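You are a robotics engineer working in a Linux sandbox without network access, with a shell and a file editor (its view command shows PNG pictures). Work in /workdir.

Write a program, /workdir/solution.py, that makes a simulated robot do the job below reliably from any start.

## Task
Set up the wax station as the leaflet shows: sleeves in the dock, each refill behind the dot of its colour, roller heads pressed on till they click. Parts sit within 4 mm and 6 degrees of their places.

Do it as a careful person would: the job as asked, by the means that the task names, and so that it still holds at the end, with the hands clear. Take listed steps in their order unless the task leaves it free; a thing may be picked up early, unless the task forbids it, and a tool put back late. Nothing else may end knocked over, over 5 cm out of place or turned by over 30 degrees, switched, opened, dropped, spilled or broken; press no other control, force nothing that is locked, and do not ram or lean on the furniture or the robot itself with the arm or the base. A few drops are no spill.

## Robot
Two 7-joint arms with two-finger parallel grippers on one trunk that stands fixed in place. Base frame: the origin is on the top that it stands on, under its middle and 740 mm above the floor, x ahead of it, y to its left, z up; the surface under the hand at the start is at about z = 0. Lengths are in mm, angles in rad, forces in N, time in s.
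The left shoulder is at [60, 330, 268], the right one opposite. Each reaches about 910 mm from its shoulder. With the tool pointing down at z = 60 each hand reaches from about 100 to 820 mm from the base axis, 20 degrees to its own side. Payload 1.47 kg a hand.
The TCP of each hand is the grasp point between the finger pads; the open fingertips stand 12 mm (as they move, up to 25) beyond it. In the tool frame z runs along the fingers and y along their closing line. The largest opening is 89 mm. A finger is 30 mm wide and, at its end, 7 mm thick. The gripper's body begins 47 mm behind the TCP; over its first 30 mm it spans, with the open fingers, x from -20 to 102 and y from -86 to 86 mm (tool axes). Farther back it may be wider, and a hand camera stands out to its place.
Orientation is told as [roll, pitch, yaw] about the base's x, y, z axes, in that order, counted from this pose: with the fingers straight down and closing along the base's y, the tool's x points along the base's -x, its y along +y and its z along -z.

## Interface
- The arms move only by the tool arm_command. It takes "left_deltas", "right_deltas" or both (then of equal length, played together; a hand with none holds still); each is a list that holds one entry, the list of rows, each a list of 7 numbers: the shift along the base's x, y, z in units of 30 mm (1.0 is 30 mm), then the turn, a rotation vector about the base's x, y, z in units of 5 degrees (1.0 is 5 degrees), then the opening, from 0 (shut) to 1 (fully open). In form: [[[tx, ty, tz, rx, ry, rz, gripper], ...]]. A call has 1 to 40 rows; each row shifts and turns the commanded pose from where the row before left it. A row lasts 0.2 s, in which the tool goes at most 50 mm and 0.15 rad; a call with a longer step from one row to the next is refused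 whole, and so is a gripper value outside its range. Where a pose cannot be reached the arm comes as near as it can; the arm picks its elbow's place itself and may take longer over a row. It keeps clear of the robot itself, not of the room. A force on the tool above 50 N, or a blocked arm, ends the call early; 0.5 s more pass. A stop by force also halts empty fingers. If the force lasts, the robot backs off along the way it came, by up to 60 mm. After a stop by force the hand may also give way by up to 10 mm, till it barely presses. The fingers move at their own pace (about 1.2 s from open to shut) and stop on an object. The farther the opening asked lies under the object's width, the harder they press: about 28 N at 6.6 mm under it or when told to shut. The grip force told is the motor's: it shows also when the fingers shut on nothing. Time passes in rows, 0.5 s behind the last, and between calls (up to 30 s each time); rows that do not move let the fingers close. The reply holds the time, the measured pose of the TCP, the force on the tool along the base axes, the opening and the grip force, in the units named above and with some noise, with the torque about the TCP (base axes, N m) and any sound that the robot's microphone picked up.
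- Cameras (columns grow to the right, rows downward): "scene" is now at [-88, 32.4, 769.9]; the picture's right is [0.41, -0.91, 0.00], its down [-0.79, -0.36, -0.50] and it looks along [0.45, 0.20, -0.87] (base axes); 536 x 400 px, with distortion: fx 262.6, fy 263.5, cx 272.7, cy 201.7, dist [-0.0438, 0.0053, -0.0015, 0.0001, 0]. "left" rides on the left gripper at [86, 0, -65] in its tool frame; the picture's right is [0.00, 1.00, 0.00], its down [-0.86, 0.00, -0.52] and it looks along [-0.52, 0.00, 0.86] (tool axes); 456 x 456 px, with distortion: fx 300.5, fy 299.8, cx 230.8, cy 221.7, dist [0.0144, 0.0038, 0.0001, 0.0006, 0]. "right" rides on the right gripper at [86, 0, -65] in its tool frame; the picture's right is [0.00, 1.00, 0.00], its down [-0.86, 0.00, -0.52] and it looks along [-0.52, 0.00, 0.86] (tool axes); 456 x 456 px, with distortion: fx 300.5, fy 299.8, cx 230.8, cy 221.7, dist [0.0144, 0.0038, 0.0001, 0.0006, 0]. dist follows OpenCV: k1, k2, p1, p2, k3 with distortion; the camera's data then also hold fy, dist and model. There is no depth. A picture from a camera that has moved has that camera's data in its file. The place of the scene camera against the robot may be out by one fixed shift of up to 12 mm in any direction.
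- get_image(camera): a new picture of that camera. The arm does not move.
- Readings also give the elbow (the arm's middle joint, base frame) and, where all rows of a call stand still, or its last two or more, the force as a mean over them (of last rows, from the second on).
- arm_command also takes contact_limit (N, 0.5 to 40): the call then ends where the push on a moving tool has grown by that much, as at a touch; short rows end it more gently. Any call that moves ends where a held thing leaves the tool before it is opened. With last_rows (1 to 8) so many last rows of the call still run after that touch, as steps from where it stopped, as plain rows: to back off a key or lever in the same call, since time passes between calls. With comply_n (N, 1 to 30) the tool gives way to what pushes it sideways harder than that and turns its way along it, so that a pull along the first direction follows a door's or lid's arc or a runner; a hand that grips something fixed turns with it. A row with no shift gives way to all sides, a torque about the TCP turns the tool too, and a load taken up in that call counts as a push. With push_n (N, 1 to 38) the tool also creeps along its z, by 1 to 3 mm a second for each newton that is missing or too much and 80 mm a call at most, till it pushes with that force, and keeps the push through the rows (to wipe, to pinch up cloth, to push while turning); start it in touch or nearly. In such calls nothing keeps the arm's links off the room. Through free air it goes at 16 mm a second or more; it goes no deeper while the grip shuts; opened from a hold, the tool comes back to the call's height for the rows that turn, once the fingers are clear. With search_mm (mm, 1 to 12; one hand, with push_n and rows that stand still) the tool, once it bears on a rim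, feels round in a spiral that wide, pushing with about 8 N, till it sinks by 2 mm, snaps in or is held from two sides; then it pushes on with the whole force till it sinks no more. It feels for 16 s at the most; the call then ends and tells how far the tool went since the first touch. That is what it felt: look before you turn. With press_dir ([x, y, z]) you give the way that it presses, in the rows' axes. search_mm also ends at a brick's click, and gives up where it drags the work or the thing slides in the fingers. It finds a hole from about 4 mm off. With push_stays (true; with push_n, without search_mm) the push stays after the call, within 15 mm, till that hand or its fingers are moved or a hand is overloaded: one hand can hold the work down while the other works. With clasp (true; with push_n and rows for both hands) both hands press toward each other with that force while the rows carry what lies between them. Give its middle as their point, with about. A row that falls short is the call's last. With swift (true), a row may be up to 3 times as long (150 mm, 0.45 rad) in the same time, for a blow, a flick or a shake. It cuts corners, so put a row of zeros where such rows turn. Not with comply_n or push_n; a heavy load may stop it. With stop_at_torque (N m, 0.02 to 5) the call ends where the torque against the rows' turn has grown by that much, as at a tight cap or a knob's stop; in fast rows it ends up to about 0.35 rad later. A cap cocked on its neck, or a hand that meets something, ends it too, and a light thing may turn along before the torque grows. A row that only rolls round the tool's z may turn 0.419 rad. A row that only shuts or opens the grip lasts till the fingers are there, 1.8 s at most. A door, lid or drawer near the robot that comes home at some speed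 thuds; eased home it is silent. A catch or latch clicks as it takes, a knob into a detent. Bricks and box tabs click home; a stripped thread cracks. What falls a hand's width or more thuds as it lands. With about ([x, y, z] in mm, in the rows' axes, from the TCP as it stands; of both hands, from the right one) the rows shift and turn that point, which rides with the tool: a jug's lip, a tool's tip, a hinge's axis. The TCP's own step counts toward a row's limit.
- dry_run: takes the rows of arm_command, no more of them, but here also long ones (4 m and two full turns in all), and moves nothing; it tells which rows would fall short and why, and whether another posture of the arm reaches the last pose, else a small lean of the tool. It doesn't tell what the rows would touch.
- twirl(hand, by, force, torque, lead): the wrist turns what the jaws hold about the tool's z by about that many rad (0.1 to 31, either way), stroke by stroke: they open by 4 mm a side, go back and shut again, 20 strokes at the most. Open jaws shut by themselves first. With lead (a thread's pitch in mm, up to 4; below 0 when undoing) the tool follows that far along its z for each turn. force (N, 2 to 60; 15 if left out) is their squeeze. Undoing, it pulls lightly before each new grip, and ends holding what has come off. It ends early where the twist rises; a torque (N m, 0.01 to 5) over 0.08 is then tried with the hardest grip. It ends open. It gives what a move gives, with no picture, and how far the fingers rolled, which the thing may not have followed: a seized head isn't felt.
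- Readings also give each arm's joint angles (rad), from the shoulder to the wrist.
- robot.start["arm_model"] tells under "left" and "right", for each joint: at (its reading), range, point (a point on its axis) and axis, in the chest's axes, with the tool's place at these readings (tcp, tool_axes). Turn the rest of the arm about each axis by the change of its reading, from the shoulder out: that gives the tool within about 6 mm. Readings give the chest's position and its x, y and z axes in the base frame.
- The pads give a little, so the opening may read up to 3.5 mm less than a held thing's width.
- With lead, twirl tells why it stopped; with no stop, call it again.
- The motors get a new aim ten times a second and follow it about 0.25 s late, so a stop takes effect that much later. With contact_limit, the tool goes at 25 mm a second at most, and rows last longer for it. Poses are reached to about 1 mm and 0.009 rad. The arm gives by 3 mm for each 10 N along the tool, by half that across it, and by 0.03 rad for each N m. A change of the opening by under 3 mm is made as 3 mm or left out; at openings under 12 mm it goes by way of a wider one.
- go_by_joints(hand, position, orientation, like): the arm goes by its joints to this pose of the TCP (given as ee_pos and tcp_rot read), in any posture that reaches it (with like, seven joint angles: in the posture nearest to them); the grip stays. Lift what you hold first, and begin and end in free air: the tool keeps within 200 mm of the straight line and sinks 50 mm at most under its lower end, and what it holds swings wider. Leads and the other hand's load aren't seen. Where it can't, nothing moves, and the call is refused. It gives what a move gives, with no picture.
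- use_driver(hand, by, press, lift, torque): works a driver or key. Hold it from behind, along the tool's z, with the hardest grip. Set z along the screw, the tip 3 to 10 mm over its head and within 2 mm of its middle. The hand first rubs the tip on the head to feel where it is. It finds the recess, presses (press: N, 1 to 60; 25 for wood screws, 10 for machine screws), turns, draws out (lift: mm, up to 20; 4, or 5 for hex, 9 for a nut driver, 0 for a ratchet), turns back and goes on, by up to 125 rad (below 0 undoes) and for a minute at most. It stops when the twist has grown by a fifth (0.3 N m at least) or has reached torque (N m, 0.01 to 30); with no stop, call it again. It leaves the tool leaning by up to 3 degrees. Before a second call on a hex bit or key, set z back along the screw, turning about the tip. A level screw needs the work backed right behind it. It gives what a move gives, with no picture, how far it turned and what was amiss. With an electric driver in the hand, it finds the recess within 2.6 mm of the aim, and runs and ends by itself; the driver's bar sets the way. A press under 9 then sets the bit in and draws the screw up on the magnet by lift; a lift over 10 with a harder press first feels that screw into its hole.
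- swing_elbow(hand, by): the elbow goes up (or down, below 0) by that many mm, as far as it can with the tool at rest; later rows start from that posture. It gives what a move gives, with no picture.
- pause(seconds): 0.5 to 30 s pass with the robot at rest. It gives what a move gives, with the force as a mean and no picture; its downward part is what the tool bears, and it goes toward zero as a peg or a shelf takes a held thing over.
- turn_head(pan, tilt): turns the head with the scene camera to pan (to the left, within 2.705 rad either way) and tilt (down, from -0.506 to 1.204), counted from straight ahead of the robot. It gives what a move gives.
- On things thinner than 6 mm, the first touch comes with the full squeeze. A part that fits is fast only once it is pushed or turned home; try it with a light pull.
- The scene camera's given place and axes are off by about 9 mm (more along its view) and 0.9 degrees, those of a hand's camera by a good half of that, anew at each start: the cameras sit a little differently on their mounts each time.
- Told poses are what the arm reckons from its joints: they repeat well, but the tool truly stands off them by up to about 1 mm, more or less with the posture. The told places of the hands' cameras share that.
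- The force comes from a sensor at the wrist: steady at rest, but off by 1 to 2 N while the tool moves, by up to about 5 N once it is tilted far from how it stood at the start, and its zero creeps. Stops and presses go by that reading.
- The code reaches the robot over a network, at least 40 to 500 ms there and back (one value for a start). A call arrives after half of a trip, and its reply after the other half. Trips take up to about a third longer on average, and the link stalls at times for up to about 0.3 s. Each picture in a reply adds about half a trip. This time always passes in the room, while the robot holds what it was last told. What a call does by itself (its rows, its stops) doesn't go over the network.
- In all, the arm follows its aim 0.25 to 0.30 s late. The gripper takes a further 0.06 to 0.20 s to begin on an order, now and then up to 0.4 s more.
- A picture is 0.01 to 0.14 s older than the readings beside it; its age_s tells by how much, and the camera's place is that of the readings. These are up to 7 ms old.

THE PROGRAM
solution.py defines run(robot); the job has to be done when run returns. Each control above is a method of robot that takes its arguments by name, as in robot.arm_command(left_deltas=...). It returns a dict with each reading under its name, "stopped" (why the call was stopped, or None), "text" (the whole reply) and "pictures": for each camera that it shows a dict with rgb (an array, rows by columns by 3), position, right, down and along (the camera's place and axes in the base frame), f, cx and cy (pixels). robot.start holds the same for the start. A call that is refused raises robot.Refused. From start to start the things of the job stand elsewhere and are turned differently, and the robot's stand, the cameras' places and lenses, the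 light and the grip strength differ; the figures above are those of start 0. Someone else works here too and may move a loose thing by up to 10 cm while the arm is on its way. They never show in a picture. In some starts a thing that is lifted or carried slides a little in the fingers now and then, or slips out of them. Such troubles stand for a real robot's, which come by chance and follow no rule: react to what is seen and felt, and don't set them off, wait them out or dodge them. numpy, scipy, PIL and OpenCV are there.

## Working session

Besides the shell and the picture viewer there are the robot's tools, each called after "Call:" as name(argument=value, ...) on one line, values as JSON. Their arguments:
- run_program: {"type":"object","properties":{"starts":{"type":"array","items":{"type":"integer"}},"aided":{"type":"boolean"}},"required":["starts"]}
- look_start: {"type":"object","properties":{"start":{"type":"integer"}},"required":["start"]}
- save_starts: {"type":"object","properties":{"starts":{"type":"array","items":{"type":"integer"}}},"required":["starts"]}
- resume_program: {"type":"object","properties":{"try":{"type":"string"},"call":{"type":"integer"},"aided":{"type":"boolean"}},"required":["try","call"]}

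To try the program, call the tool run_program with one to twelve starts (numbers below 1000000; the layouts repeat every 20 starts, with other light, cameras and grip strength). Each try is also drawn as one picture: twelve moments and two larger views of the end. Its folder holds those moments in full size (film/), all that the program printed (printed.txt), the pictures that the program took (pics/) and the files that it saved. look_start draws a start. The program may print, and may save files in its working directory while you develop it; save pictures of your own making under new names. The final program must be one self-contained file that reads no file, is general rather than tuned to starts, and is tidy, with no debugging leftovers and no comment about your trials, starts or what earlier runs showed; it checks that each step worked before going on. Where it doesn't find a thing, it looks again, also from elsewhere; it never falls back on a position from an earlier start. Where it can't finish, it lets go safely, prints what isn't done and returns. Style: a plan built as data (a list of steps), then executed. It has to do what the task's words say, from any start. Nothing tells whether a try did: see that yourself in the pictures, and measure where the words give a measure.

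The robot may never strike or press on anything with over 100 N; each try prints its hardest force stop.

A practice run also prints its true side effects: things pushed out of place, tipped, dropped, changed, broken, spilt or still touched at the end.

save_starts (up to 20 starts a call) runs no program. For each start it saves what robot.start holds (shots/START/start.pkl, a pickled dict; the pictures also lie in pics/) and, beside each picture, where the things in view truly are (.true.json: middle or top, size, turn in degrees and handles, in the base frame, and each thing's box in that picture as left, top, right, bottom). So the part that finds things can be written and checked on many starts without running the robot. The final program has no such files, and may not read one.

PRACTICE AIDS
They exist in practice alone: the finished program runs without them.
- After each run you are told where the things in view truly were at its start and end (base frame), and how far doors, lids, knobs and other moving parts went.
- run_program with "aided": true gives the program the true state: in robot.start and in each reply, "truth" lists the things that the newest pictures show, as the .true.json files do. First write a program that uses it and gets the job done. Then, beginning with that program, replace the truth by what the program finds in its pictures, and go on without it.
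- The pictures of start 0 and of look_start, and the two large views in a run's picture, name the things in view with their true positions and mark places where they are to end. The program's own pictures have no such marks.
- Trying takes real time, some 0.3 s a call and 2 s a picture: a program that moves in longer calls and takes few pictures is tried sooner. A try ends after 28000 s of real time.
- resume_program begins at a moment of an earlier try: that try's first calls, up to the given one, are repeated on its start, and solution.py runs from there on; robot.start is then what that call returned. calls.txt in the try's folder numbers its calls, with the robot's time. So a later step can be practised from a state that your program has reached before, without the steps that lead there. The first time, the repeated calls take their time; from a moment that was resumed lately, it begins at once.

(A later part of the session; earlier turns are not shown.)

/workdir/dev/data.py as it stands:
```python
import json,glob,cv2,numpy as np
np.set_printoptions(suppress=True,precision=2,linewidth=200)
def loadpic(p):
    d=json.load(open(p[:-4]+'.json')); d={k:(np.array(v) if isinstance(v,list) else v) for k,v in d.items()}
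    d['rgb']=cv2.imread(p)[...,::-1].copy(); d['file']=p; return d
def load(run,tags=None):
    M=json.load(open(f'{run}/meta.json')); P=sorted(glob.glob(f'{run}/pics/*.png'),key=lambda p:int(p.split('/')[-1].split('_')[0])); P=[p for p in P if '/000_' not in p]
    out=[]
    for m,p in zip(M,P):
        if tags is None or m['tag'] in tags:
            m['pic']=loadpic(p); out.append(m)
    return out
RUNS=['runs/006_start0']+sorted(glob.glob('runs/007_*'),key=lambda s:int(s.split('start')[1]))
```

```bash
cd /workdir && cat src/g_grasp.py
```

```text
# ---------------------------------------------------------------- choosing grasps

# Places at which a part may be set down, if they are free.
SPARE_SPOTS = list(itertools.product(range(130, 401, 30), range(-250, 251, 50), [0]))


@dataclass
class Grasp:
    hold: np.ndarray           # the part's pose in the tool's frame
    width: float               # of the part between the fingers
    cost: float = 0.0
    opening: float = 0.0       # of the fingers on their way in and out
    rest: np.ndarray = None    # how the part is turned when it is set down on the table

    def tool(self, pose):
        return pose @ inverse(self.hold)

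    def clears(self, pose, floor):
        """Whether the hand comes from above, and stays over a floor, with the part at this pose."""
        tool = self.tool(pose)
        return (tool[2, 2] < -0.45 and abs(tool[2, 1]) < 0.5
                and apply(tool, hand_points(self.width))[:, 2].min() > floor + 2)


def top_grasps(part):
    """The grasps with which a part can be put into its seat."""
    length, width, height = part.shape.size
    for quarter, (rank, depth), aside in itertools.product(
            range(4), enumerate(HANDLING[part.kind].depths), (0, 6, -6, 12, -12)):
        across = length if quarter % 2 else width
        tool = tool_pose(UP * (height - depth + fingertip(across)), quarter * 90 * DEG)
        yield Grasp(inverse(tool @ frame((aside, 0, 0))), across, rank + 6 * (quarter % 2) + abs(aside))


def slanted_grasps(kind):
    """Grasps round a part's middle, the hand at any angle to its upright axis."""
    length, width, height = SHAPES[kind].size
    middle = UP * height * (0.35 if kind == "head" else 0.66)
    for quarter, slant, past in itertools.product(range(4), range(-180, 180, 5), (12, 8, 4, 0, -4)):
        across = length if quarter % 2 else width
        hold = inverse(backed_off(tool_pose(middle, quarter * 90 * DEG, slant * DEG), fingertip(across) - past))
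        if apply(hold, SHAPES[kind].corners)[:, 2].min() > fingertip(across) - 54 + across / 5:
            yield Grasp(hold, across, 3 * (quarter % 2) - past / 2)


@functools.cache
def turning_grasps(kind, upright):
    """The grasps from which the hand, by pitching, can set a part down upright, or else lying."""
    shape, handling, grasps = SHAPES[kind], HANDLING[kind], []
    ups = [UP] if upright else [turn[2, :3] * [s, s, 1] for turn in handling.fallen[:2] for s in (1, -1)]
    tools = {pitch: tool_pose((0, 0, 0), 0, pitch * DEG) for pitch in range(-55, 56, 5)}
    for grasp in slanted_grasps(kind):
        ways = []
        for pitch, tool in tools.items():
            miss = np.arccos((ups @ (tool @ grasp.hold)[2, :3]).max().clip(-1, 1)) / DEG
            if miss < (handling.steady if upright else 3):
                ways.append(replace(grasp, cost=grasp.cost + miss / 5 + max(pitch, -2 * pitch) / 20,
                                    rest=shape.resting(tool @ grasp.hold)))
        grasps += sorted((way for way in ways if way.clears(way.rest, 0)), key=lambda way: way.cost)[:1]
    return grasps


def count_alike(tool, others, within):
    return sum(norm(tool[:3, 3] - other[:3, 3]) < within and tool[:3, 0] @ other[:3, 0] > 0.95 for other in others)


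class Planner:
    """Chooses grasps, and places to set parts down, for which the hand has room."""

    def __init__(self, scene):
        self.scene, self.arm = scene, scene.arm

    def room(self, part, pose, grasp):
        """The fingers' best clearance on their way in, and the opening that gives it."""
        tool, floor = grasp.tool(pose), apply(pose, part.shape.corners)[:, 2].min()
        best = -np.inf, 0
        if (self.arm.at_ease(tool) and grasp.clears(pose, max(floor, 0))
                and all(t.distance(apply(tool, [WRIST])) > 90 for t in self.scene.others(part))):
            for play in (8, 6, 4, 2.5):
                opening = round(grasp.width + 2 * play)
                if play > best[0]:
                    points = np.vstack([apply(backed_off(tool, way), hand_points(opening)) for way in (0, 45)])
                    free = min(t.distance(points, above=floor + 4) for t in self.scene.others(part))
                    best = max(best, (min(play, free), opening))
        return best

    def usable(self, part, pose, grasps):
        """Those of the grasps that have room with the part at this pose, the best first."""
        def cost(grasp):
            tool = grasp.tool(pose)
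            awkward = 8 * (1 + tool[2, 2]) + abs(self.arm.mirror * self.arm.wrist_turn(tool) + 0.5)
            return grasp.cost + awkward + 5 * count_alike(tool, self.scene.in_vain, 25)

        found = []
        for grasp in sorted((grasp for grasp in grasps if grasp.clears(pose, 0)), key=cost):
            while found and found[0].cost <= cost(grasp):
                yield found.pop(0)
            room, opening = self.room(part, pose, grasp)
            if room > 1:
                found.append(replace(grasp, cost=cost(grasp) + 20 * (1 / room - 1 / 8), opening=opening))
                found.sort(key=lambda grasp: grasp.cost)
        yield from found

    def for_seat(self, part, seat):
        """The best grasp, the half turn (or none) in the seat, and the opening to let go with."""
        for grasp in self.usable(part, part.pose, top_grasps(part)):
            ends = [(end.cost, turn, end.opening) for turn in (0, np.pi)
                    for end in self.usable(part, seat @ frame(yaw=turn), [grasp])]
            if ends:
                return grasp, frame(yaw=min(ends)[1]), min(ends)[2]
        return None

    def reached(self, part, pose, grasps):
        """The usable grasps that are in the arm's reach, the best first, leaving out near likes."""
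        tried = []
        for grasp in self.usable(part, pose, grasps):
            if all(np.trace(grasp.hold[:3, :3].T @ other[:3, :3]) < 1 + 2 * np.cos(8 * DEG) for other in tried):
                tried.append(grasp.hold)
                if self.arm.reaches(grasp.tool(pose)):
                    yield grasp

    def free_places(self, part, grasp):
        """Poses on free table in which the hand has room to set down a part that is so held."""
        def cost(pose):
            tool = grasp.tool(pose)
            x, y, _ = apply(pose, UP * part.shape.size[2] / 2)
            return (np.hypot(x - 210, y) / 100 + max(190 - x, 0) / 40 + abs(self.arm.wrist_turn(tool))
                    + 2 * count_alike(tool, self.scene.used, 60))

        others = self.scene.others(part)
        poses = [frame(spot, yaw * DEG) @ grasp.rest for spot in SPARE_SPOTS
                 if all(t.distance([spot]) > 35 for t in others) for yaw in range(0, 360, 20)]
        for pose in sorted(poses, key=cost):
            body = apply(pose, part.shape.solids[0].samples())
            if all(t.distance(body) > 25 for t in others) and self.room(part, pose, grasp)[0] >= 8:
                yield pose

    def places_for(self, part, grasp):
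        """The free places in reach from which the part can be taken on, to its seat or to stand it up."""
        upright = grasp.rest[2, 2] > 0.5
        for pose in itertools.islice(self.free_places(part, grasp), 80):
            above = tool_pose(apply(pose, UP * part.shape.size[2]), self.arm.mirror * 90 * DEG)
            if (self.arm.reaches(above) if upright
                    else any(self.reached(part, pose, turning_grasps(part.kind, True)))):
                if self.arm.reaches(grasp.tool(pose)):
                    yield pose

    def to_stand_up(self, part):
        """A grasp with which to stand a part on free table, or else to lay it where that can be done."""
        for upright in (True, False):
            for grasp in itertools.islice(self.reached(part, part.pose, turning_grasps(part.kind, upright)), 4):
                if next(self.places_for(part, grasp), None) is not None:
                    return grasp
        return None
```

```bash
cd /workdir && cat src/h_work.py
```

```text
# ---------------------------------------------------------------- the work

TRIES = 8
RIM_OFFSETS = sorted(itertools.product((0, 1.8, -1.8, 3.6, -3.6), (0, 1.9, -1.9)), key=norm)[:11]
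HARDEST_PRESS = 41


@dataclass
class Step:
    """Put a part of this kind into, or onto, what stands in this bay."""
    kind: str
    bay: int
    after: "Step" = None    # the step that brings the thing that takes the part
    part: Thing = None      # the part, once it is seen to sit there

    def __str__(self):
        return f"{self.kind} in bay {self.bay + 1}"


class Worker:
    def __init__(self, robot):
        self.left, self.right = Arm(robot, "left"), Arm(robot, "right")
        self.scene = Scene(self.left)
        self.troubles = (Setback, robot.Refused)
        self.surveyed = False

    @property
    def arm(self):
        return self.scene.arm

    @property
    def planner(self):
        return Planner(self.scene)

    def do(self, step):
        """Does one step; tells what stood in the way if it can't be done."""
        if step.after and not step.after.part:
            return f"there is no {step.after}"
        for _ in range(TRIES):
            try:
                if not self.surveyed:
                    self.clear_hands()
                    self.scene.survey()
                    self.surveyed = True
                return self.attempt(step)
            except self.troubles as trouble:
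                reason, self.surveyed = str(trouble), False
                note("SETBACK", step, reason)  # DEV
        return reason

    def attempt(self, step):
        note("STEP", step)  # DEV
        scene = self.scene
        if not scene.parts:
            raise Setback("the dock was not found")
        parts = [p for p in scene.parts if p.kind == step.kind and not p.seated
                 and (p.kind != "refill" or p.tint == scene.dots[step.bay])]
        lost = [part for part in parts if part.pose is None]
        if lost and self.confirm(lost[0], step, clicked=False):
            return
        part = self.easiest([part for part in parts if part.pose is not None], step)
        half_turn, opening = self.fetch(part, step)
        clicked = self.insert(step, half_turn)
        self.release(opening)
        if not self.confirm(part, step, clicked):
            raise Setback(f"the {part.kind} does not sit in its place")

    def seat(self, step):
        """The pose of the step's part once it is home."""
        lift = UP * HANDLING[step.kind].seat
        if step.after:
            return step.after.part.pose @ frame(lift)
        return self.scene.dock.pose @ frame(lift + [BAY_X[step.bay], BAY_Y, 0])

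    def easiest(self, parts, step):
        """The part to take: one that is in the seat's way, or else the one with the best grasp."""
        def cost(part):
            if norm((part.middle - self.seat(step)[:3, 3])[:2]) < 60:
                return -np.inf
            way = self.planner.for_seat(part, self.seat(step))
            return way[0].cost if way else np.inf

        if not parts:
            raise Setback(f"the {step.kind} was not found")
        return min(parts, key=cost)

    def fetch(self, part, step):
        """Takes a part by its top, after standing it up on free table if that is needed."""
        for _ in range(6):
            views = self.scene.inspect(part)
            way = self.planner.for_seat(part, self.seat(step))
            if way and self.arm.reaches(way[0].tool(part.pose)):
                self.take(part, way[0], views)
                return way[1:]
            if not self.stand_up(part, views) and not self.hand_over(part):
                raise Setback(f"neither hand can get at the {part.kind}")
        raise Setback(f"the {part.kind} does not stay upright")

    def stand_up(self, part, views):
        """Moves a part to free table, upright if it can; tells whether there was a way to."""
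        grasp = self.planner.to_stand_up(part)
        if grasp:
            note("  STANDUP", self.arm.side, part.kind, part.pose, grasp.width, tool_angles(grasp.tool(part.pose)) / DEG)  # DEV
            self.take(part, grasp, views)
            self.set_down(grasp.rest)
            self.arm.unwind()
        return bool(grasp)

    def hand_over(self, part):
        """Lets the right arm bring a part that the left one can't get at; tells whether it could."""
        self.left.park()
        self.scene.arm = self.right
        if not self.right.camera.calibrated:
            self.scene.calibrate([])
        done = self.stand_up(part, self.scene.inspect(part))
        self.clear_hands()
        return done

    def take(self, part, grasp, views):
        """Looks once more from just before the part, grips it, checks the hold and lifts it."""
        arm, scene = self.arm, self.scene
        arm.opening = grasp.opening
        scene.in_vain.append(grasp.tool(part.pose))
        scene.travel(backed_off(grasp.tool(part.pose), 48))
        last_look = scene.picture()
        note("  hover", part.kind, *scene.measure(part, [last_look], (2, 2, 2, 0, 0, 2)))  # DEV
        if scene.measure(part, [last_look], (2, 2, 2, 0, 0, 2))[1] < STILL_THERE:
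            raise Setback(f"the {part.kind} is no longer where it was")
        tilt = 0 if part.level else 3
        part.pose = scene.measure(part, views + [last_look], (3, 3, 3, tilt, tilt, 3))[0]
        tool = grasp.tool(part.pose)
        note("  grasp", part.kind, part.pose, grasp.width, grasp.opening, grasp.cost, grasp.hold[:3, 3])  # DEV
        arm.move_exactly(backed_off(tool, 38))
        if arm.feel(tool, 6) > 3:
            raise Setback(f"the fingers met something at the {part.kind}")
        arm.grip(0)
        arm.hold = shifted(grasp.hold, (inverse(arm.tool) @ tool)[:3, 3] * [1, 0, 1])
        seen, score = fit([scene.picture()], part.shape, arm.tool @ arm.hold, (4, 0.5, 0.5, 0, 0, 0.5),
                          axes=arm.tool[:3, :3])
        off = (inverse(arm.tool) @ seen - arm.hold)[0, 3]
        note("  gripped", part.kind, arm.gap, off, score)  # DEV
        if abs(arm.gap - grasp.width) > 3.5 or abs(off) > 4 or score < 0.25:
            arm.grip(grasp.opening)
            raise Setback(f"the fingers did not get the {part.kind} right")
        scene.in_vain.pop()
        arm.held, arm.width = part, arm.gap
        arm.move(at_least(shifted(arm.tool, UP * 30), CRUISE), pace=15)

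    def insert(self, step, half_turn):
        """Measures the seat and lowers the held part in, trying beside it if it meets the rim.
        A head is pressed on; tells whether that clicked."""
        arm, scene, entry = self.arm, self.scene, HANDLING[step.kind].entry
        base = step.after.part if step.after else scene.dock

        def over_seat(height, aside=(0, 0)):
            tool = self.seat(step) @ half_turn @ inverse(arm.hold) @ frame((*aside, 0))
            return shifted(tool, UP * height)

        def way_left():
            return arm.at[2] - over_seat(0)[2, 3]

        for offset in RIM_OFFSETS:
            beside = over_seat(0, (-55, 0))
            view = scene.look(raised_to(beside, scene.safe_height(beside)))
            pose, score = scene.measure(base, [view], (4, 4, 0, 0, 0, 2), reach=5)
            note("  base", base.kind, pose, score, (pose - base.pose)[:2, 3])  # DEV
            if score < FOUND:
                scene.survey()
                continue
            base.pose = pose
            scene.travel(over_seat(entry + 22))
            scene.measure_slide()
            arm.move_exactly(over_seat(entry + 9, offset))
            arm.feel(over_seat(-8, offset), 10, pace=2 if step.kind == "head" else 5)
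            note("  INSERT", step, offset, "left", way_left(), arm.read("wrist_force"))  # DEV
            if step.kind != "head" and way_left() > 0.7 * entry:
                arm.play([arm.row()] * 2, push_n=10, search_mm=5)
                arm.feel(shifted(arm.tool, -UP * (way_left() + 8)), 10)
                note("  SEARCHED", way_left(), arm.read("wrist_force"))  # DEV
            if step.kind == "head" and way_left() < entry - 0.5:
                if self.press():
                    return True
                scene.measure_slide()
            if way_left() < 0.7 * entry:
                return False
            arm.move(over_seat(entry + 22, offset), pace=10)
        raise Setback(f"the {step.kind} does not go in")

    def press(self):
        """Pushes straight down, harder and harder, and eases off; tells whether it clicked."""
        arm, line = self.arm, self.arm.at
        for _ in range(25):
            if arm.clicked or arm.push > HARDEST_PRESS or arm.at[2] < line[2] - 11:
                break
            if not arm.play([arm.row(at_height(line - arm.at, -2))]):
                break
        clicked = arm.clicked
        note("  PRESS", clicked, arm.at - line, arm.read("wrist_force"))  # DEV
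        for _ in range(8):
            if arm.push > 5:
                arm.play([arm.row(at_height(line - arm.at, min(0.4 * arm.push, 7)))])
        return clicked

    def release(self, opening):
        """Opens the fingers and draws them out along their length."""
        self.arm.held = None
        self.arm.grip(opening)
        self.arm.move(backed_off(self.arm.tool, 50), pace=15)

    def confirm(self, part, step, clicked):
        """Looks whether the part sits in its seat. A head that has not clicked is pressed again,
        with the fingertips on its roller."""
        arm, scene, seat = self.arm, self.scene, self.seat(step)
        part.pose = scene.find_at(part, seat)
        if part.pose is not None and part.kind == "head" and not clicked:
            note("  FINGERTIPS")  # DEV
            arm.grip(0)
            touch = tool_pose(part.top + UP * fingertip(0), scene.dock.heading + np.pi)
            scene.travel(backed_off(touch, 20))
            arm.move_exactly(backed_off(touch, 10))
            arm.feel(backed_off(touch, -8), 6, pace=2)
            self.press()
            part.pose = scene.find_at(part, seat)
        if part.pose is None or abs(part.pose[2, 3] - seat[2, 3]) > 2.8:
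            return False
        part.pose, part.seated, step.part = raised_to(part.pose, seat[2, 3]), True, part
        return True

    def set_down(self, rest):
        """Lowers the held part onto free table, so turned (or else where it is), and lets go."""
        arm = self.arm
        grasp = Grasp(arm.hold, round(arm.width), rest=rest)
        for place in itertools.islice(self.planner.places_for(arm.held, grasp), 3):
            self.scene.used.append(grasp.tool(place))
            if self.scene.arrives(shifted(grasp.tool(place), UP * 25)):
                break
        for limit in (4, 8):
            if (way := arm.held.corners[:, 2].min()) > 4:
                arm.feel(shifted(arm.tool, -UP * (way + 5)), limit, pace=2)
        note("  SETDOWN", arm.held.pose, tool_angles(arm.tool) / DEG, arm.read("elbow"))  # DEV
        self.release(arm.width + 16)

    def clear_hands(self):
        """Sets down what is still held, and takes both hands away from the things."""
        arm = self.arm
        if arm.held:
            self.set_down(arm.held.shape.resting(arm.held.pose))
        elif arm.at[2] < CRUISE - 5:
            self.release(max(arm.opening, arm.gap + 4))
        arm.unwind()
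        self.right.park()
        self.scene.arm = self.left
        self.left.travel(self.left.eased(raised_to(self.left.tool, 330)), CRUISE)

    def withdraw(self):
        try:
            self.clear_hands()
            self.left.park()
        except self.troubles as trouble:
            print(f"Not done: taking the hands away, because {trouble}.")


def make_plan():
    """The leaflet's order: all sleeves, then all refills, then all heads."""
    sleeves = [Step("sleeve", bay) for bay in range(len(BAY_X))]
    refills = [Step("refill", step.bay, after=step) for step in sleeves]
    heads = [Step("head", step.bay, after=step) for step in refills]
    return sleeves + refills + heads


def run(robot):
    robot = Spy(robot)  # DEV
    worker = Worker(robot)
    robot.worker = worker  # DEV
    for step in make_plan():
        reason = worker.do(step)
        if reason:
            print(f"Not done: {step}, because {reason}.")
    worker.withdraw()
```

```bash
cd /workdir && ls runs | tail -8; cat dev/sh.sh; cat dev/lay.py; cat dev/spy.py; cat dev/sum.py
```

```text
029_start121
029_start122
029_start123
030_start113
031_start114
031_start115
031_start119
031_start122
l(){ awk -F'[# ]' -v a=$2 -v b=$3 '$2>=a && $2<=b' runs/$1/log.txt | cut -c1-200; echo; }
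t(){ awk -F'[# ]' -v a=$2 -v b=$3 '$2>=a && $2<=b' runs/$1/trace.txt | python3 -c "
import sys,re
for l in sys.stdin:
    a,b=l.rstrip().rsplit('[',1); print(re.sub(r'\.\d\d','',a)+'['+b)"; echo; }
# practice fixture: gently lays some parts on the table, then runs the normal plan
def put(worker, g, place):
    arm = worker.arm; part = arm.held
    worker.scene.travel(shifted(place @ inverse(arm.hold), UP * 25))
    arm.feel(shifted(arm.tool, -UP * 30), 4, pace=2); worker.release(arm.width + 16)

def lay(worker, rng, kind, which, area):
    global SPARE_SPOTS
    S = worker.scene; keep = SPARE_SPOTS
    parts = [p for p in S.parts if p.kind == kind and p.pose is not None and p.upright]
    part = parts[rng.integers(len(parts))]; P = worker.planner
    up = HANDLING[kind].fallen[which][2, :3]
    G = [g for g in turning_grasps(kind, False) if np.allclose(np.abs(g.rest[2, :3]), np.abs(up), atol=0.06)]
    note("LAY begin", kind, which)
    views = S.inspect(part); g = P.to_stand_up(part)
    place = g and next((p for p in itertools.islice(P.places_for(part, g), 30) if any(P.reached(part, p, G))), None)
    if place is None: return note("LAY no place", kind)
    worker.take(part, g, views); put(worker, g, place)
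    for stage in (0, 1):
        views = S.inspect(part)
        try:
            if stage: SPARE_SPOTS = [(*s, 0) for s in rng.uniform(*area, (80, 2)) if min(norm(s - (60, 330)), norm(s - (60, -330))) > 160]
            for g in itertools.islice(P.reached(part, part.pose, G), 4):
                places = list(itertools.islice((p for p in P.free_places(part, g) if worker.arm.reaches(g.tool(p))), 1 + 8 * stage))
                if places: break
            else: return note("LAY none", kind)
        finally: SPARE_SPOTS = keep
        place = places[rng.integers(len(places))]
        if stage and globals().get("LEAN"):
            rack, board = S.furniture[:2]; H = part.shape.size[2]
            for _ in range(300):
                base, edge, z, out = ((S.dock, -46, 46, -1), (S.dock, -46, 46, -1), (rack, 60, 30, 1), (S.dock, 46, 46, 1))[rng.integers(4)]
                a = base.heading + out * np.pi / 2 + rng.uniform(-0.5, 0.5); d = np.array([np.cos(a), np.sin(a), 0])
                at = apply(base.pose, (rng.uniform(-100, 100), edge, z)) + d * (H / 2 - rng.uniform(10, 17))
                p = frame(at, a - heading(g.rest[:, 2]) + np.pi * rng.integers(2)) @ g.rest
                body = apply(p, part.shape.solids[0].samples())
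                if all(t.distance(body) > 3 for t in S.others(part) if t is not base) and P.room(part, p, g)[0] >= 6 and worker.arm.reaches(g.tool(p)):
                    place = p; break
        worker.take(part, g, views); put(worker, g, place)
    note("LAY done", kind, place)

def run(robot):
    robot = Spy(robot); worker = Worker(robot); robot.worker = worker
    rng = np.random.default_rng(int(abs(robot.start["left_ee_pos"][0]) * 100) + SEED)
    worker.clear_hands(); worker.scene.survey()
    for kind in KINDS:
        try:
            if kind == "far":
                worker.left.park(); worker.scene.arm = worker.right; worker.scene.calibrate([])
                lay(worker, rng, "refill", 1, ((300, -400), (450, -350)))
                worker.clear_hands(); worker.right.camera = Camera()
            else: lay(worker, rng, kind, int(rng.random() < 0.7), ((120, -300), (420, 300)))
        except worker.troubles as t:
            note("LAY SETBACK", t); worker.clear_hands(); worker.scene.survey()
    for step in make_plan():
        reason = worker.do(step)
        if reason: print(f"Not done: {step}, because {reason}.")
    worker.withdraw()


import json, time as _time
class Spy:
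    me = None
    def __init__(s, r):
        s.r = r; s.start = r.start; s.Refused = r.Refused; s.meta = []; s.truth = []; s.n = 0; Spy.me = s; s.worker = None
    def __getattr__(s, k):
        f = getattr(s.r, k)
        def g(**a):
            s.n += 1; s.last = next((v[0] for q, v in a.items() if 'deltas' in q), []), {q: v for q, v in a.items() if 'deltas' not in q} if k == 'arm_command' else k
            return f(**a)
        return g
    def get_image(s, camera):
        s.n += 1
        r = s.r.get_image(camera=camera); T = r.get('truth') or []; s.truth = T['things'] if isinstance(T, dict) else T
        import sys
        f = sys._getframe(1); names = []
        while f and len(names) < 5: names.append(f.f_code.co_name); f = f.f_back
        tag = [n for n in names if n not in ('picture', 'look', '<listcomp>', '<lambda>')][0]
        a = s.worker.arm
        s.meta.append(dict(tag=tag, n=s.n, cam=camera, truth=s.truth, pos=a.at, rot=a.read('tcp_rot'), gap=a.gap, t=a.reply['time'], mount=a.camera.mount.copy(), held=a.held and a.held.kind, hold=a.hold))
        json.dump(s.meta, open('meta.json', 'w'), default=lambda a: np.asarray(a).tolist())
        return r
def _fmt(a, kind=None):
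    if isinstance(a, np.ndarray) and a.shape == (4, 4):
        t = "<%.1f %.1f %.1f y%.1f t%.0f>" % (*a[:3, 3], heading(a[:, 0]) / DEG, np.arccos(np.clip(a[2, 2], -1, 1)) / DEG)
        key = dict(sleeve='heater sleeve', refill='wax refill', head='roller head', dock='dock').get(kind)
        T = [u for u in (Spy.me.truth if Spy.me else []) if key and u['name'].endswith(key)]
        if T:
            c = apply(a, UP * SHAPES[kind].size[2] / 2); u = min(T, key=lambda u: norm(c - u['centre']))
            t += "(err %.1f %.1f %.1f y%.1f)" % (*(c - u['centre']), wrap(heading(a[:, 0]) / DEG - u['yaw'], 180))
        return t
    if isinstance(a, np.ndarray): return '[' + ' '.join('%.2f' % v for v in a.ravel()) + ']'
    if isinstance(a, float): return '%.2f' % a
    return str(a)
def note(*a):
    kind = next((x for x in a if isinstance(x, str) and x in SHAPES), None)
    line = ' '.join(_fmt(x, kind) for x in a)
    if not Spy.me: return print(line)
    with open('log.txt', 'a') as f: print('#%d' % Spy.me.n, line, file=f)
def inhand(arm):
    return _fmt(arm.held.pose, arm.held.kind)
def trace(arm):
    rows, options = Spy.me.last
    ex = [l[:170] for l in arm.reply['text'].split('\n') if l and not l.startswith(('left', 'right', 'chest', 'head pan', 'time', 'stops so far', 'hardest press')) and "row's line" not in l]
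    if ex: note('    !', ex, arm.at, arm.gap)
    with open('trace.txt', 'a') as f: print('#%d' % Spy.me.n, arm.reply['time'], arm.side, len(rows), options, *[_fmt(x) for x in (arm.at, arm.read('tcp_rot') / DEG, arm.read('wrist_force'), arm.gap, arm.read('elbow'), arm.read('joint angles'))], file=f)
import sys,glob,re,numpy as np
np.set_printoptions(suppress=True,precision=2,linewidth=200)
S={}
def add(k,v): S.setdefault(k,[]).append(v)
F=r'(-?[\d.]+)'
for f in sorted(sum((glob.glob(f'runs/{a}_*/log.txt') for a in sys.argv[1:]),[])):
    ev=[]
    for l in open(f):
        w=l.split(); e=re.search(r'err (\S+) (\S+) (\S+) y(\S+)\)',l); e=[float(x) for x in e.groups()] if e else []
        if w[1] in('near','hover','found'): add(w[1]+' '+w[2],[float(w[-1])])
        if w[1]=='large': add('large '+w[2],[max(eval(l[l.rindex('['):]))])
        if w[1]=='calib': add('calib',[float(w[2]),float(w[3])])
        if w[1]=='gripped': add('gripped '+w[2],[float(x) for x in w[3:]])
        if w[1]=='grasp' and e: add('grasp '+w[2],e)
        if w[1]=='base': add('base '+w[2],[float(w[-3])]+e[:2])
        if w[1]=='slide': add('slide '+w[6],[float(w[4][:-1]),float(w[5])]+e[2:3])
        if w[1]=='INSERT': add('left '+w[2],[float(w[w.index('left')+1])])
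        if w[1]=='PRESS': add('press',[float(w[-1][:-1]),float(w[5][:-1])])
        if w[1]=='CHECK': add('check '+w[2],[float(w[-3][:-1]),float(w[-2]),float(w[-1])])
        if w[1] in('SETBACK','STANDUP','SEARCHED','FINGERTIPS','LAY','SETDOWN','UNWIND') or w[1]=='!' and "['heard: snap']" not in l or 'PRESS False' in l or w[1]=='INSERT' and float(w[w.index('left')+1])>7: ev.append(re.sub(r'\(err.*?\)','',' '.join(w)).replace('; the commanded pose is now the measured one','')[:190])
    if any('LAY' in x for x in ev):
        k=max(i for i,x in enumerate(ev) if 'LAY' in x); ev=[x for i,x in enumerate(ev) if i>k or not re.search('STANDUP|SETDOWN|begin',x)]
    ev=[re.sub(r'(\d)\.\d+',r'\1',x) for x in ev if 'left the tool' not in x]
    print(f.split('/')[1],*ev[:30],sep='\n    ' if ev else '')
for k,v in sorted(S.items()):
    n=min(map(len,v)); v=np.array([x[:n] for x in v]); print(k,len(v),' | '.join(' '.join('%.2f'%x for x in c) for c in np.percentile(v,[0,5,50,100],axis=0).T))
```

```bash
cd /workdir && cat dev/t19.py; cat dev/ed.py; cat dev/build.py; cat dev/mkres.py; ls runs/031_* | head -60
```

```text
# offline replay of surveys: t19.py RUN first last
exec(open('dev/lib.py').read()); exec(open('dev/spy.py').read())
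def scene_at(run,call):
    M=[m for m in load(run) if m['cam']=='left']
    class A: held=None; camera=cam(np.array(M[20]['mount']))
    S=Scene(A()); S.dock.pose=[t for m in M if m['n']<=max(call,28) for t in truths(m) if t.kind=='dock'][-1].pose
    V={m['n']:mkv(m) for m in M}
    for v in V.values(): v.camera=A.camera
    V0=list(V.values())[:13]
    A.camera.white=np.median(S.tints_on_dock(V0,-39,39),0)
    for x in BAY_X:
        seen=S.tints_on_dock(V0,x)-A.camera.white; d=tuple(np.median(seen[norm(seen)>=np.median(norm(seen))],0))
        for kind,z in (('sleeve',18),('refill',30),('head',138)):
            p=Thing(kind,d if kind=='refill' else WHITE); S.parts.append(p)
            c=apply(S.dock.pose,(x,BAY_Y,z)); T=[t.pose for m in M if m['n']<=call for t in truths(m) if t.kind==kind and norm(t.pose[:3,3]-c)<4]
            if T: p.pose=T[-1]; p.seated=True
    return S,V,M
if __name__=='__main__' and len(sys.argv)==4:
    run='runs/'+sys.argv[1]; a,b=map(int,sys.argv[2:4]); S,V,M=scene_at(run,a); V=[v for n,v in V.items() if a<n<=b]
    for t in S.furniture: S.find_large(t,V,S.others(t))
    t0=time.time(); print(S.find_parts(S.loose,V,WORK_AREA,SURE),time.time()-t0)
def edit(p,*pairs):
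    p='src/'+p; s=open(p).read()
    for a,b in zip(pairs[::2],pairs[1::2]):
        assert s.count(a)==1,(p,s.count(a),a)
        s=s.replace(a,b)
    open(p,'w').write(s)
def between(p,a,b,new):
    p='src/'+p; s=open(p).read(); assert s.count(a)==1,(p,s.count(a),a)
    i=s.index(a); j=s.index(b,i+len(a)) if b else len(s)
    open(p,'w').write(s[:i]+new+s[j:])
import sys,glob,re
s=''.join(open(f).read() for f in sorted(glob.glob('src/[a-z]_*.py')))
if sys.argv[1]=='final': s=''.join(l for l in s.splitlines(True) if not l.rstrip().endswith('# DEV'))
else:
    s+=open('dev/spy.py').read()
    for f in sys.argv[2:]: s+='\n'+open(f).read()
compile(s,'solution.py','exec'); open('solution.py','w').write(s); print(len(s.splitlines()),'lines')
# mkres.py run call -> dev/_res.py
exec(open('dev/lib.py').read()); exec(open('dev/spy.py').read())
run,call='runs/'+sys.argv[1],int(sys.argv[2]); M=[m for m in load(run) if m['n']<=call and m['cam']=='left']
class A: held=None; camera=cam(np.array(M[-1]['mount']))
S=Scene(A()); S.dock.pose=[t for m in M for t in truths(m) if t.kind=='dock'][-1].pose
V=[mkv(m) for m in M[:13]]
for v in V: v.camera=A.camera
S.dock.pose=S.measure(S.dock,V)[0]; white=np.median(S.tints_on_dock(V,-39,39),0); dots=[]
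for x in BAY_X:
    seen=S.tints_on_dock(V,x)-white; dots.append(np.median(seen[norm(seen)>=np.median(norm(seen))],0).tolist())
seated=[]
for kind,z in (('sleeve',18),('refill',30),('head',138)):
    for x in BAY_X:
        c=apply(S.dock.pose,(x,BAY_Y,z)); T=[t.pose.tolist() for m in M for t in truths(m) if t.kind==kind and norm(t.pose[:3,3]-c)<4]
        seated.append(T[-1] if T else None)
print([s is not None for s in seated])
open('dev/_res.py','w').write('RESUME='+repr(dict(mount=M[-1]['mount'],white=white.tolist(),dock=S.dock.pose.tolist(),dots=dots,seated=seated))+'\n'+open('dev/res.py').read())
runs/031_start114:
calls.txt
film.png
log.txt
meta.json
printed.txt
solution.py
trace.txt

runs/031_start115:
calls.txt
film.png
log.txt
meta.json
printed.txt
solution.py
trace.txt

runs/031_start119:
calls.txt
film.png
log.txt
meta.json
printed.txt
solution.py
trace.txt

runs/031_start122:
calls.txt
film.png
log.txt
meta.json
printed.txt
solution.py
trace.txt
```

```bash
cd /workdir; grep -nE "found|SETBACK|LAY|STANDUP|STEP|near|large dock" runs/031_start115/log.txt | cut -c1-190 | head -120
```

```text
1:#12 large dock <394.3 180.1 0.0 y-92.2 t0>(err -2.7 1.1 0.0 y-0.2) [0.79, 0.43, 0.52, 0.26, 0.48, 0.24, 0.43, 0.33]
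9:#28 found sleeve <320.2 557.7 5.5 y-89.8 t0>(err 0.2 -0.3 -0.5 y0.2) 0.86
10:#28 found sleeve <320.1 382.1 5.4 y90.4 t0>(err 0.1 0.1 -0.6 y0.4) 0.83
11:#28 found sleeve <320.1 470.2 5.4 y90.0 t0>(err 0.1 0.2 -0.6 y-0.0) 0.85
12:#28 found head <279.9 -9.9 4.0 y89.8 t0>(err -0.1 0.1 -2.0 y-0.2) 0.72
13:#28 found head <279.9 -89.6 5.1 y90.1 t0>(err -0.1 0.4 -0.9 y0.1) 0.70
14:#28 found refill <359.9 -90.3 9.2 y90.4 t0>(err -0.1 -0.3 1.2 y0.4) 0.70
15:#28 found head <280.1 -170.5 4.4 y89.9 t0>(err 0.1 -0.5 -1.6 y-0.1) 0.68
16:#28 found refill <360.2 -162.0 7.9 y89.8 t0>(err 0.2 0.0 -0.1 y-0.2) 0.67
17:#28 found refill <360.3 -18.0 7.2 y-90.0 t0>(err 0.3 0.0 -0.8 y-0.0) 0.64
18:#28 LAY begin sleeve 1
20:#32   near sleeve <320.2 382.1 5.7 y90.0 t0>(err 0.2 0.1 -0.3 y-0.0) 0.91
26:#53   near sleeve <189.7 0.8 -0.1 y100.0 t0>(err -0.2 -0.3 -0.1 y-0.0) 0.92
32:#95   near sleeve <198.8 99.9 19.0 y170.1 t90>(err 0.2 0.6 -0.0 y0.1) 0.74
33:#95 found sleeve <198.8 99.9 19.0 y-9.9 t90>(err 0.2 0.7 -0.0 y0.1) 0.74
38:#117 LAY done sleeve <270.5 138.8 65.0 y113.8 t90>(err 126.3 108.9 46.0 y-56.2)
39:#117 LAY begin refill 0
41:#121   near refill <359.9 -18.2 8.7 y-90.3 t0>(err -0.1 -0.2 0.7 y-0.3) 0.64
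47:#142   near refill <189.6 0.9 -0.2 y-79.9 t0>(err -0.3 -0.3 -0.2 y0.1) 0.71
53:#185   near refill <115.7 -37.9 24.7 y104.0 t90>(err 0.1 -0.5 -0.4 y64.0) 0.69
54:#185 found refill <115.7 -37.9 24.8 y104.0 t90>(err 0.1 -0.5 -0.4 y64.0) 0.69
59:#208 LAY done refill <368.2 223.5 70.5 y8.3 t90>(err 153.9 243.9 45.5 y57.3)
63:#222 found sleeve <320.1 470.2 5.1 y90.1 t0>(err 0.1 0.2 -0.9 y0.1) 0.86
64:#222 found sleeve <320.2 558.1 5.4 y90.0 t0>(err 0.2 0.1 -0.6 y0.0) 0.87
65:#222 found head <279.9 -9.8 4.3 y90.2 t0>(err -0.1 0.2 -1.7 y0.2) 0.72
66:#222 found head <279.7 -170.5 3.6 y-89.9 t0>(err -0.3 -0.5 -2.4 y0.1) 0.71
67:#222 found refill <359.8 -90.1 8.5 y89.9 t0>(err -0.2 -0.1 0.5 y-0.1) 0.69
68:#222 found head <279.9 -89.3 5.6 y90.0 t0>(err -0.1 0.7 -0.4 y-0.0) 0.68
69:#222 found refill <360.1 -161.7 7.2 y89.7 t0>(err 0.1 0.3 -0.8 y-0.3) 0.65
70:#222 found refill <314.1 229.0 23.6 y139.9 t90>(err -0.3 0.3 -1.4 y-0.1) 0.62
79:#222 found sleeve <273.4 -67.5 65.7 y162.0 t93>(err -30.8 -270.4 20.3 y46.0) 0.61
80:#222 STEP sleeve in bay 1
82:#226   near sleeve <320.2 470.0 6.2 y90.0 t0>(err 0.2 -0.0 0.2 y0.0) 0.92
91:#247 STEP sleeve in bay 2
93:#251   near sleeve <320.1 558.0 5.7 y90.1 t0>(err 0.1 -0.0 -0.3 y0.1) 0.92
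102:#272 STEP sleeve in bay 3
104:#280   near sleeve <276.5 -68.6 73.6 y160.8 t93>(err -28.8 -271.5 28.3 y44.8) 0.19
113:#280 SETBACK sleeve in bay 3 the sleeve is not where it was seen
117:#292 found head <279.9 -169.9 5.3 y89.9 t0>(err -0.1 0.1 -0.7 y-0.1) 0.69
118:#292 found head <279.9 -10.3 5.0 y90.0 t0>(err -0.1 -0.3 -1.0 y0.0) 0.67
119:#292 found head <280.0 -90.4 5.5 y90.1 t0>(err -0.0 -0.4 -0.5 y0.1) 0.66
120:#292 found refill <359.8 -90.2 8.1 y89.7 t0>(err -0.2 -0.2 0.1 y-0.3) 0.63
121:#292 found refill <314.3 228.6 23.7 y139.9 t90>(err -0.0 0.0 -1.3 y-0.1) 0.62
122:#292 found refill <359.7 -161.9 8.1 y90.1 t0>(err -0.3 0.1 0.1 y0.1) 0.62
123:#292 found sleeve <368.9 182.3 74.7 y88.1 t90>(err -38.5 -24.7 6.7 y0.1) 0.61
124:#292 STEP sleeve in bay 3
126:#300   near sleeve <369.7 184.3 75.6 y85.0 t90>(err -35.0 -22.9 7.6 y-3.0) 0.02
135:#300 SETBACK sleeve in bay 3 the sleeve is not where it was seen
139:#312 found refill <360.1 -90.3 8.4 y89.8 t0>(err 0.1 -0.3 0.4 y-0.2) 0.69
140:#312 found head <279.9 -89.7 3.6 y-90.0 t0>(err -0.1 0.3 -2.4 y-0.0) 0.67
141:#312 found refill <314.5 228.8 24.2 y139.9 t90>(err 0.2 0.2 -0.8 y-0.1) 0.67
142:#312 found refill <360.5 -161.9 7.2 y89.8 t0>(err 0.5 0.1 -0.8 y-0.2) 0.63
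143:#312 found head <279.7 -9.9 4.1 y-90.3 t0>(err -0.3 0.1 -1.9 y-0.3) 0.62
144:#312 found head <280.2 -171.3 5.3 y90.0 t0>(err 0.2 -1.3 -0.7 y0.0) 0.61
153:#312 found sleeve <267.2 135.1 14.3 y115.7 t56>(err 0.3 0.1 -0.4 y-0.3) 0.61
154:#312 STEP sleeve in bay 3
156:#316   near sleeve <266.2 134.3 15.6 y115.6 t56>(err -0.6 -0.9 0.9 y-0.4) 0.68
157:#316 found sleeve <266.2 134.3 15.6 y115.6 t56>(err -0.6 -0.9 0.9 y-0.4) 0.68
159:#319   STANDUP left sleeve <266.2 134.3 15.6 y115.6 t56>(err -0.6 -0.9 0.9 y-0.4) 62 [25.55 5.54 -0.09]
165:#349   near sleeve <190.7 50.0 -0.1 y-170.4 t0>(err 0.4 -0.0 -0.1 y-0.4) 0.86
174:#371 STEP refill in bay 1
176:#375   near refill <360.0 -90.0 7.6 y90.1 t0>(err 0.0 -0.0 -0.4 y0.1) 0.62
185:#396 STEP refill in bay 2
187:#400   near refill <360.1 -162.3 7.8 y90.0 t0>(err 0.1 -0.3 -0.2 y-0.0) 0.68
196:#421 STEP refill in bay 3
198:#429   near refill <314.5 228.8 23.9 y140.0 t90>(err 0.1 0.1 -1.1 y0.0) 0.65
199:#429 found refill <314.5 228.8 23.9 y140.0 t90>(err 0.1 0.1 -1.1 y0.0) 0.65
201:#432   STANDUP left refill <314.5 228.8 23.9 y140.0 t90>(err 0.1 0.1 -1.1 y0.0) 23 [140.04 0.00 0.00]
207:#454   near refill <161.5 -50.4 24.3 y-176.0 t90>(err 0.2 0.0 -0.8 y-56.0) 0.71
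208:#454 found refill <161.5 -50.4 24.3 y-176.0 t90>(err 0.2 0.0 -0.8 y-56.0) 0.71
210:#457   STANDUP left refill <161.5 -50.4 24.3 y-176.0 t90>(err 0.2 0.0 -0.8 y-56.0) 23 [-119.54 -35.11 -0.21]
216:#496   near refill <189.8 -50.3 -0.1 y-120.1 t0>(err -0.2 -0.2 -0.1 y-0.1) 0.68
225:#519 STEP head in bay 1
227:#523   near head <280.1 -10.3 5.4 y-90.2 t0>(err 0.1 -0.3 -0.6 y-0.2) 0.69
238:#557 STEP head in bay 2
240:#561   near head <280.0 -90.5 5.7 y-89.9 t0>(err -0.0 -0.5 -0.3 y0.1) 0.68
251:#595 STEP head in bay 3
253:#599   near head <280.0 -170.2 5.4 y90.2 t0>(err -0.0 -0.2 -0.6 y0.2) 0.68
```

```bash
cd /workdir && cat dev/lib.py; cat dev/res.py; cat dev/_k.py
```

```text
import sys,pickle,glob,time; sys.path.insert(0,'dev')
from data import *
for f in sorted(glob.glob('src/[a-z]_*.py')): exec(compile(open(f).read(),f,'exec'))
C=pickle.load(open('dev/cal.pkl','rb'))
def mount_of(run):
    q=C[run]; m=frame(q[3:6]); m[:3,:3]=Rotation.from_rotvec(q[6:9]).as_matrix(); return m
def cam(m):
    c=Camera(); c.mount=m; return c
def toolof(m): return frame(m['pos'],*m['rot'][::-1])@np.diag([-1.,1,-1,1])
def mkview(run,m):
    v=View(m['pic'],cam(mount_of(run)),[(s,toolof(m)) for s in finger_solids(round(m['gap']))]); v.tool=toolof(m); return v
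class TT:
    def __init__(s,t):
        n=t['name']; s.t=t; s.name=n
        s.kind='rack' if 'refill board' in n else 'board' if 'board' in n else 'dock' if 'dock' in n else 'sleeve' if 'sleeve' in n else 'refill' if 'refill' in n else 'head' if 'head' in n else 'leaflet'
        s.shape=SHAPES.get(s.kind); s.pose=frame(np.array(t['centre'])-[0,0,t['size'][2]/2],t['yaw']*DEG)
def truths(m): return [t for t in map(TT,m['truth']) if t.kind]
def draw(view,shape,pose,others=(),size=400,pad=25,text=''):
    e=edge_pieces(shape,pose,view.eye); e=view.project(e[view.sees(e.mean(1),others)])
    if not len(e): return np.zeros((size,size,3),np.uint8)
    c=(e.reshape(-1,2).min(0)+e.reshape(-1,2).max(0))/2; h=np.ptp(e.reshape(-1,2),axis=0).max()/2+pad; s=size/2/h
    A=np.array([[-s,0,size/2+s*c[0]],[0,-s,size/2+s*c[1]]])
    im=cv2.warpAffine(np.ascontiguousarray(view.picture['rgb'][...,::-1]),A,(size,size),flags=cv2.INTER_CUBIC)
    im=np.clip(im*(250/np.percentile(im,99.5)),0,255).astype(np.uint8)
    for a,b in e@A[:,:2].T+A[:,2]:
        a,b=a*.75+b*.25,a*.25+b*.75
        cv2.line(im,tuple((a*16).astype(int)),tuple((b*16).astype(int)),(0,0,255),1,cv2.LINE_AA,4)
    cv2.putText(im,text,(3,14),0,.45,(0,255,255),1)
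    return im
def sheet(I,cols,f='pics/a.png'):
    I=list(I)
    while len(I)%cols: I.append(I[0]*0)
    cv2.imwrite(f,np.vstack([np.hstack(I[i:i+cols]) for i in range(0,len(I),cols)]))
def mkv(m,held=False):
    v=View(m['pic'],cam(np.array(m['mount'])),[(s,toolof(m)) for s in finger_solids(round(m['gap']))]); v.tool=toolof(m); return v
# resume: rebuilds what the program knew (seated parts from the truth of the given run)
def run(robot):
    robot = Spy(robot); worker = Worker(robot); robot.worker = worker; S = worker.scene; R = RESUME
    worker.left.wrist_zero, worker.right.wrist_zero = 168 * DEG, -171 * DEG
    for a in (worker.left, worker.right): a.aim = a.coordinates(a.tool); a.first_posture = np.array([1.075, -0.496, -0.412, 2.107, -0.192, 1.497, -2.417])
    c = worker.left.camera; c.mount[:] = R['mount']; c.white = np.array(R['white']); c.calibrated = True
    S.dock.pose = np.array(R['dock']); S.dots = [tuple(d) for d in R['dots']]
    for d in S.dots: S.parts += [Thing("sleeve", WHITE), Thing("refill", d), Thing("head", WHITE)]
    plan = make_plan()
    for step, pose in zip(plan, R['seated']):
        if pose is not None:
            p = step.part = S.parts[3 * step.bay + list(HANDLING).index(step.kind)]; p.pose = np.array(pose); p.seated = True
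    for step in plan:
        reason = not step.part and worker.do(step)
        if reason: print(f"Not done: {step}, because {reason}.")
    worker.withdraw()
SEED=2; LEAN=1; KINDS=("sleeve","refill")
```

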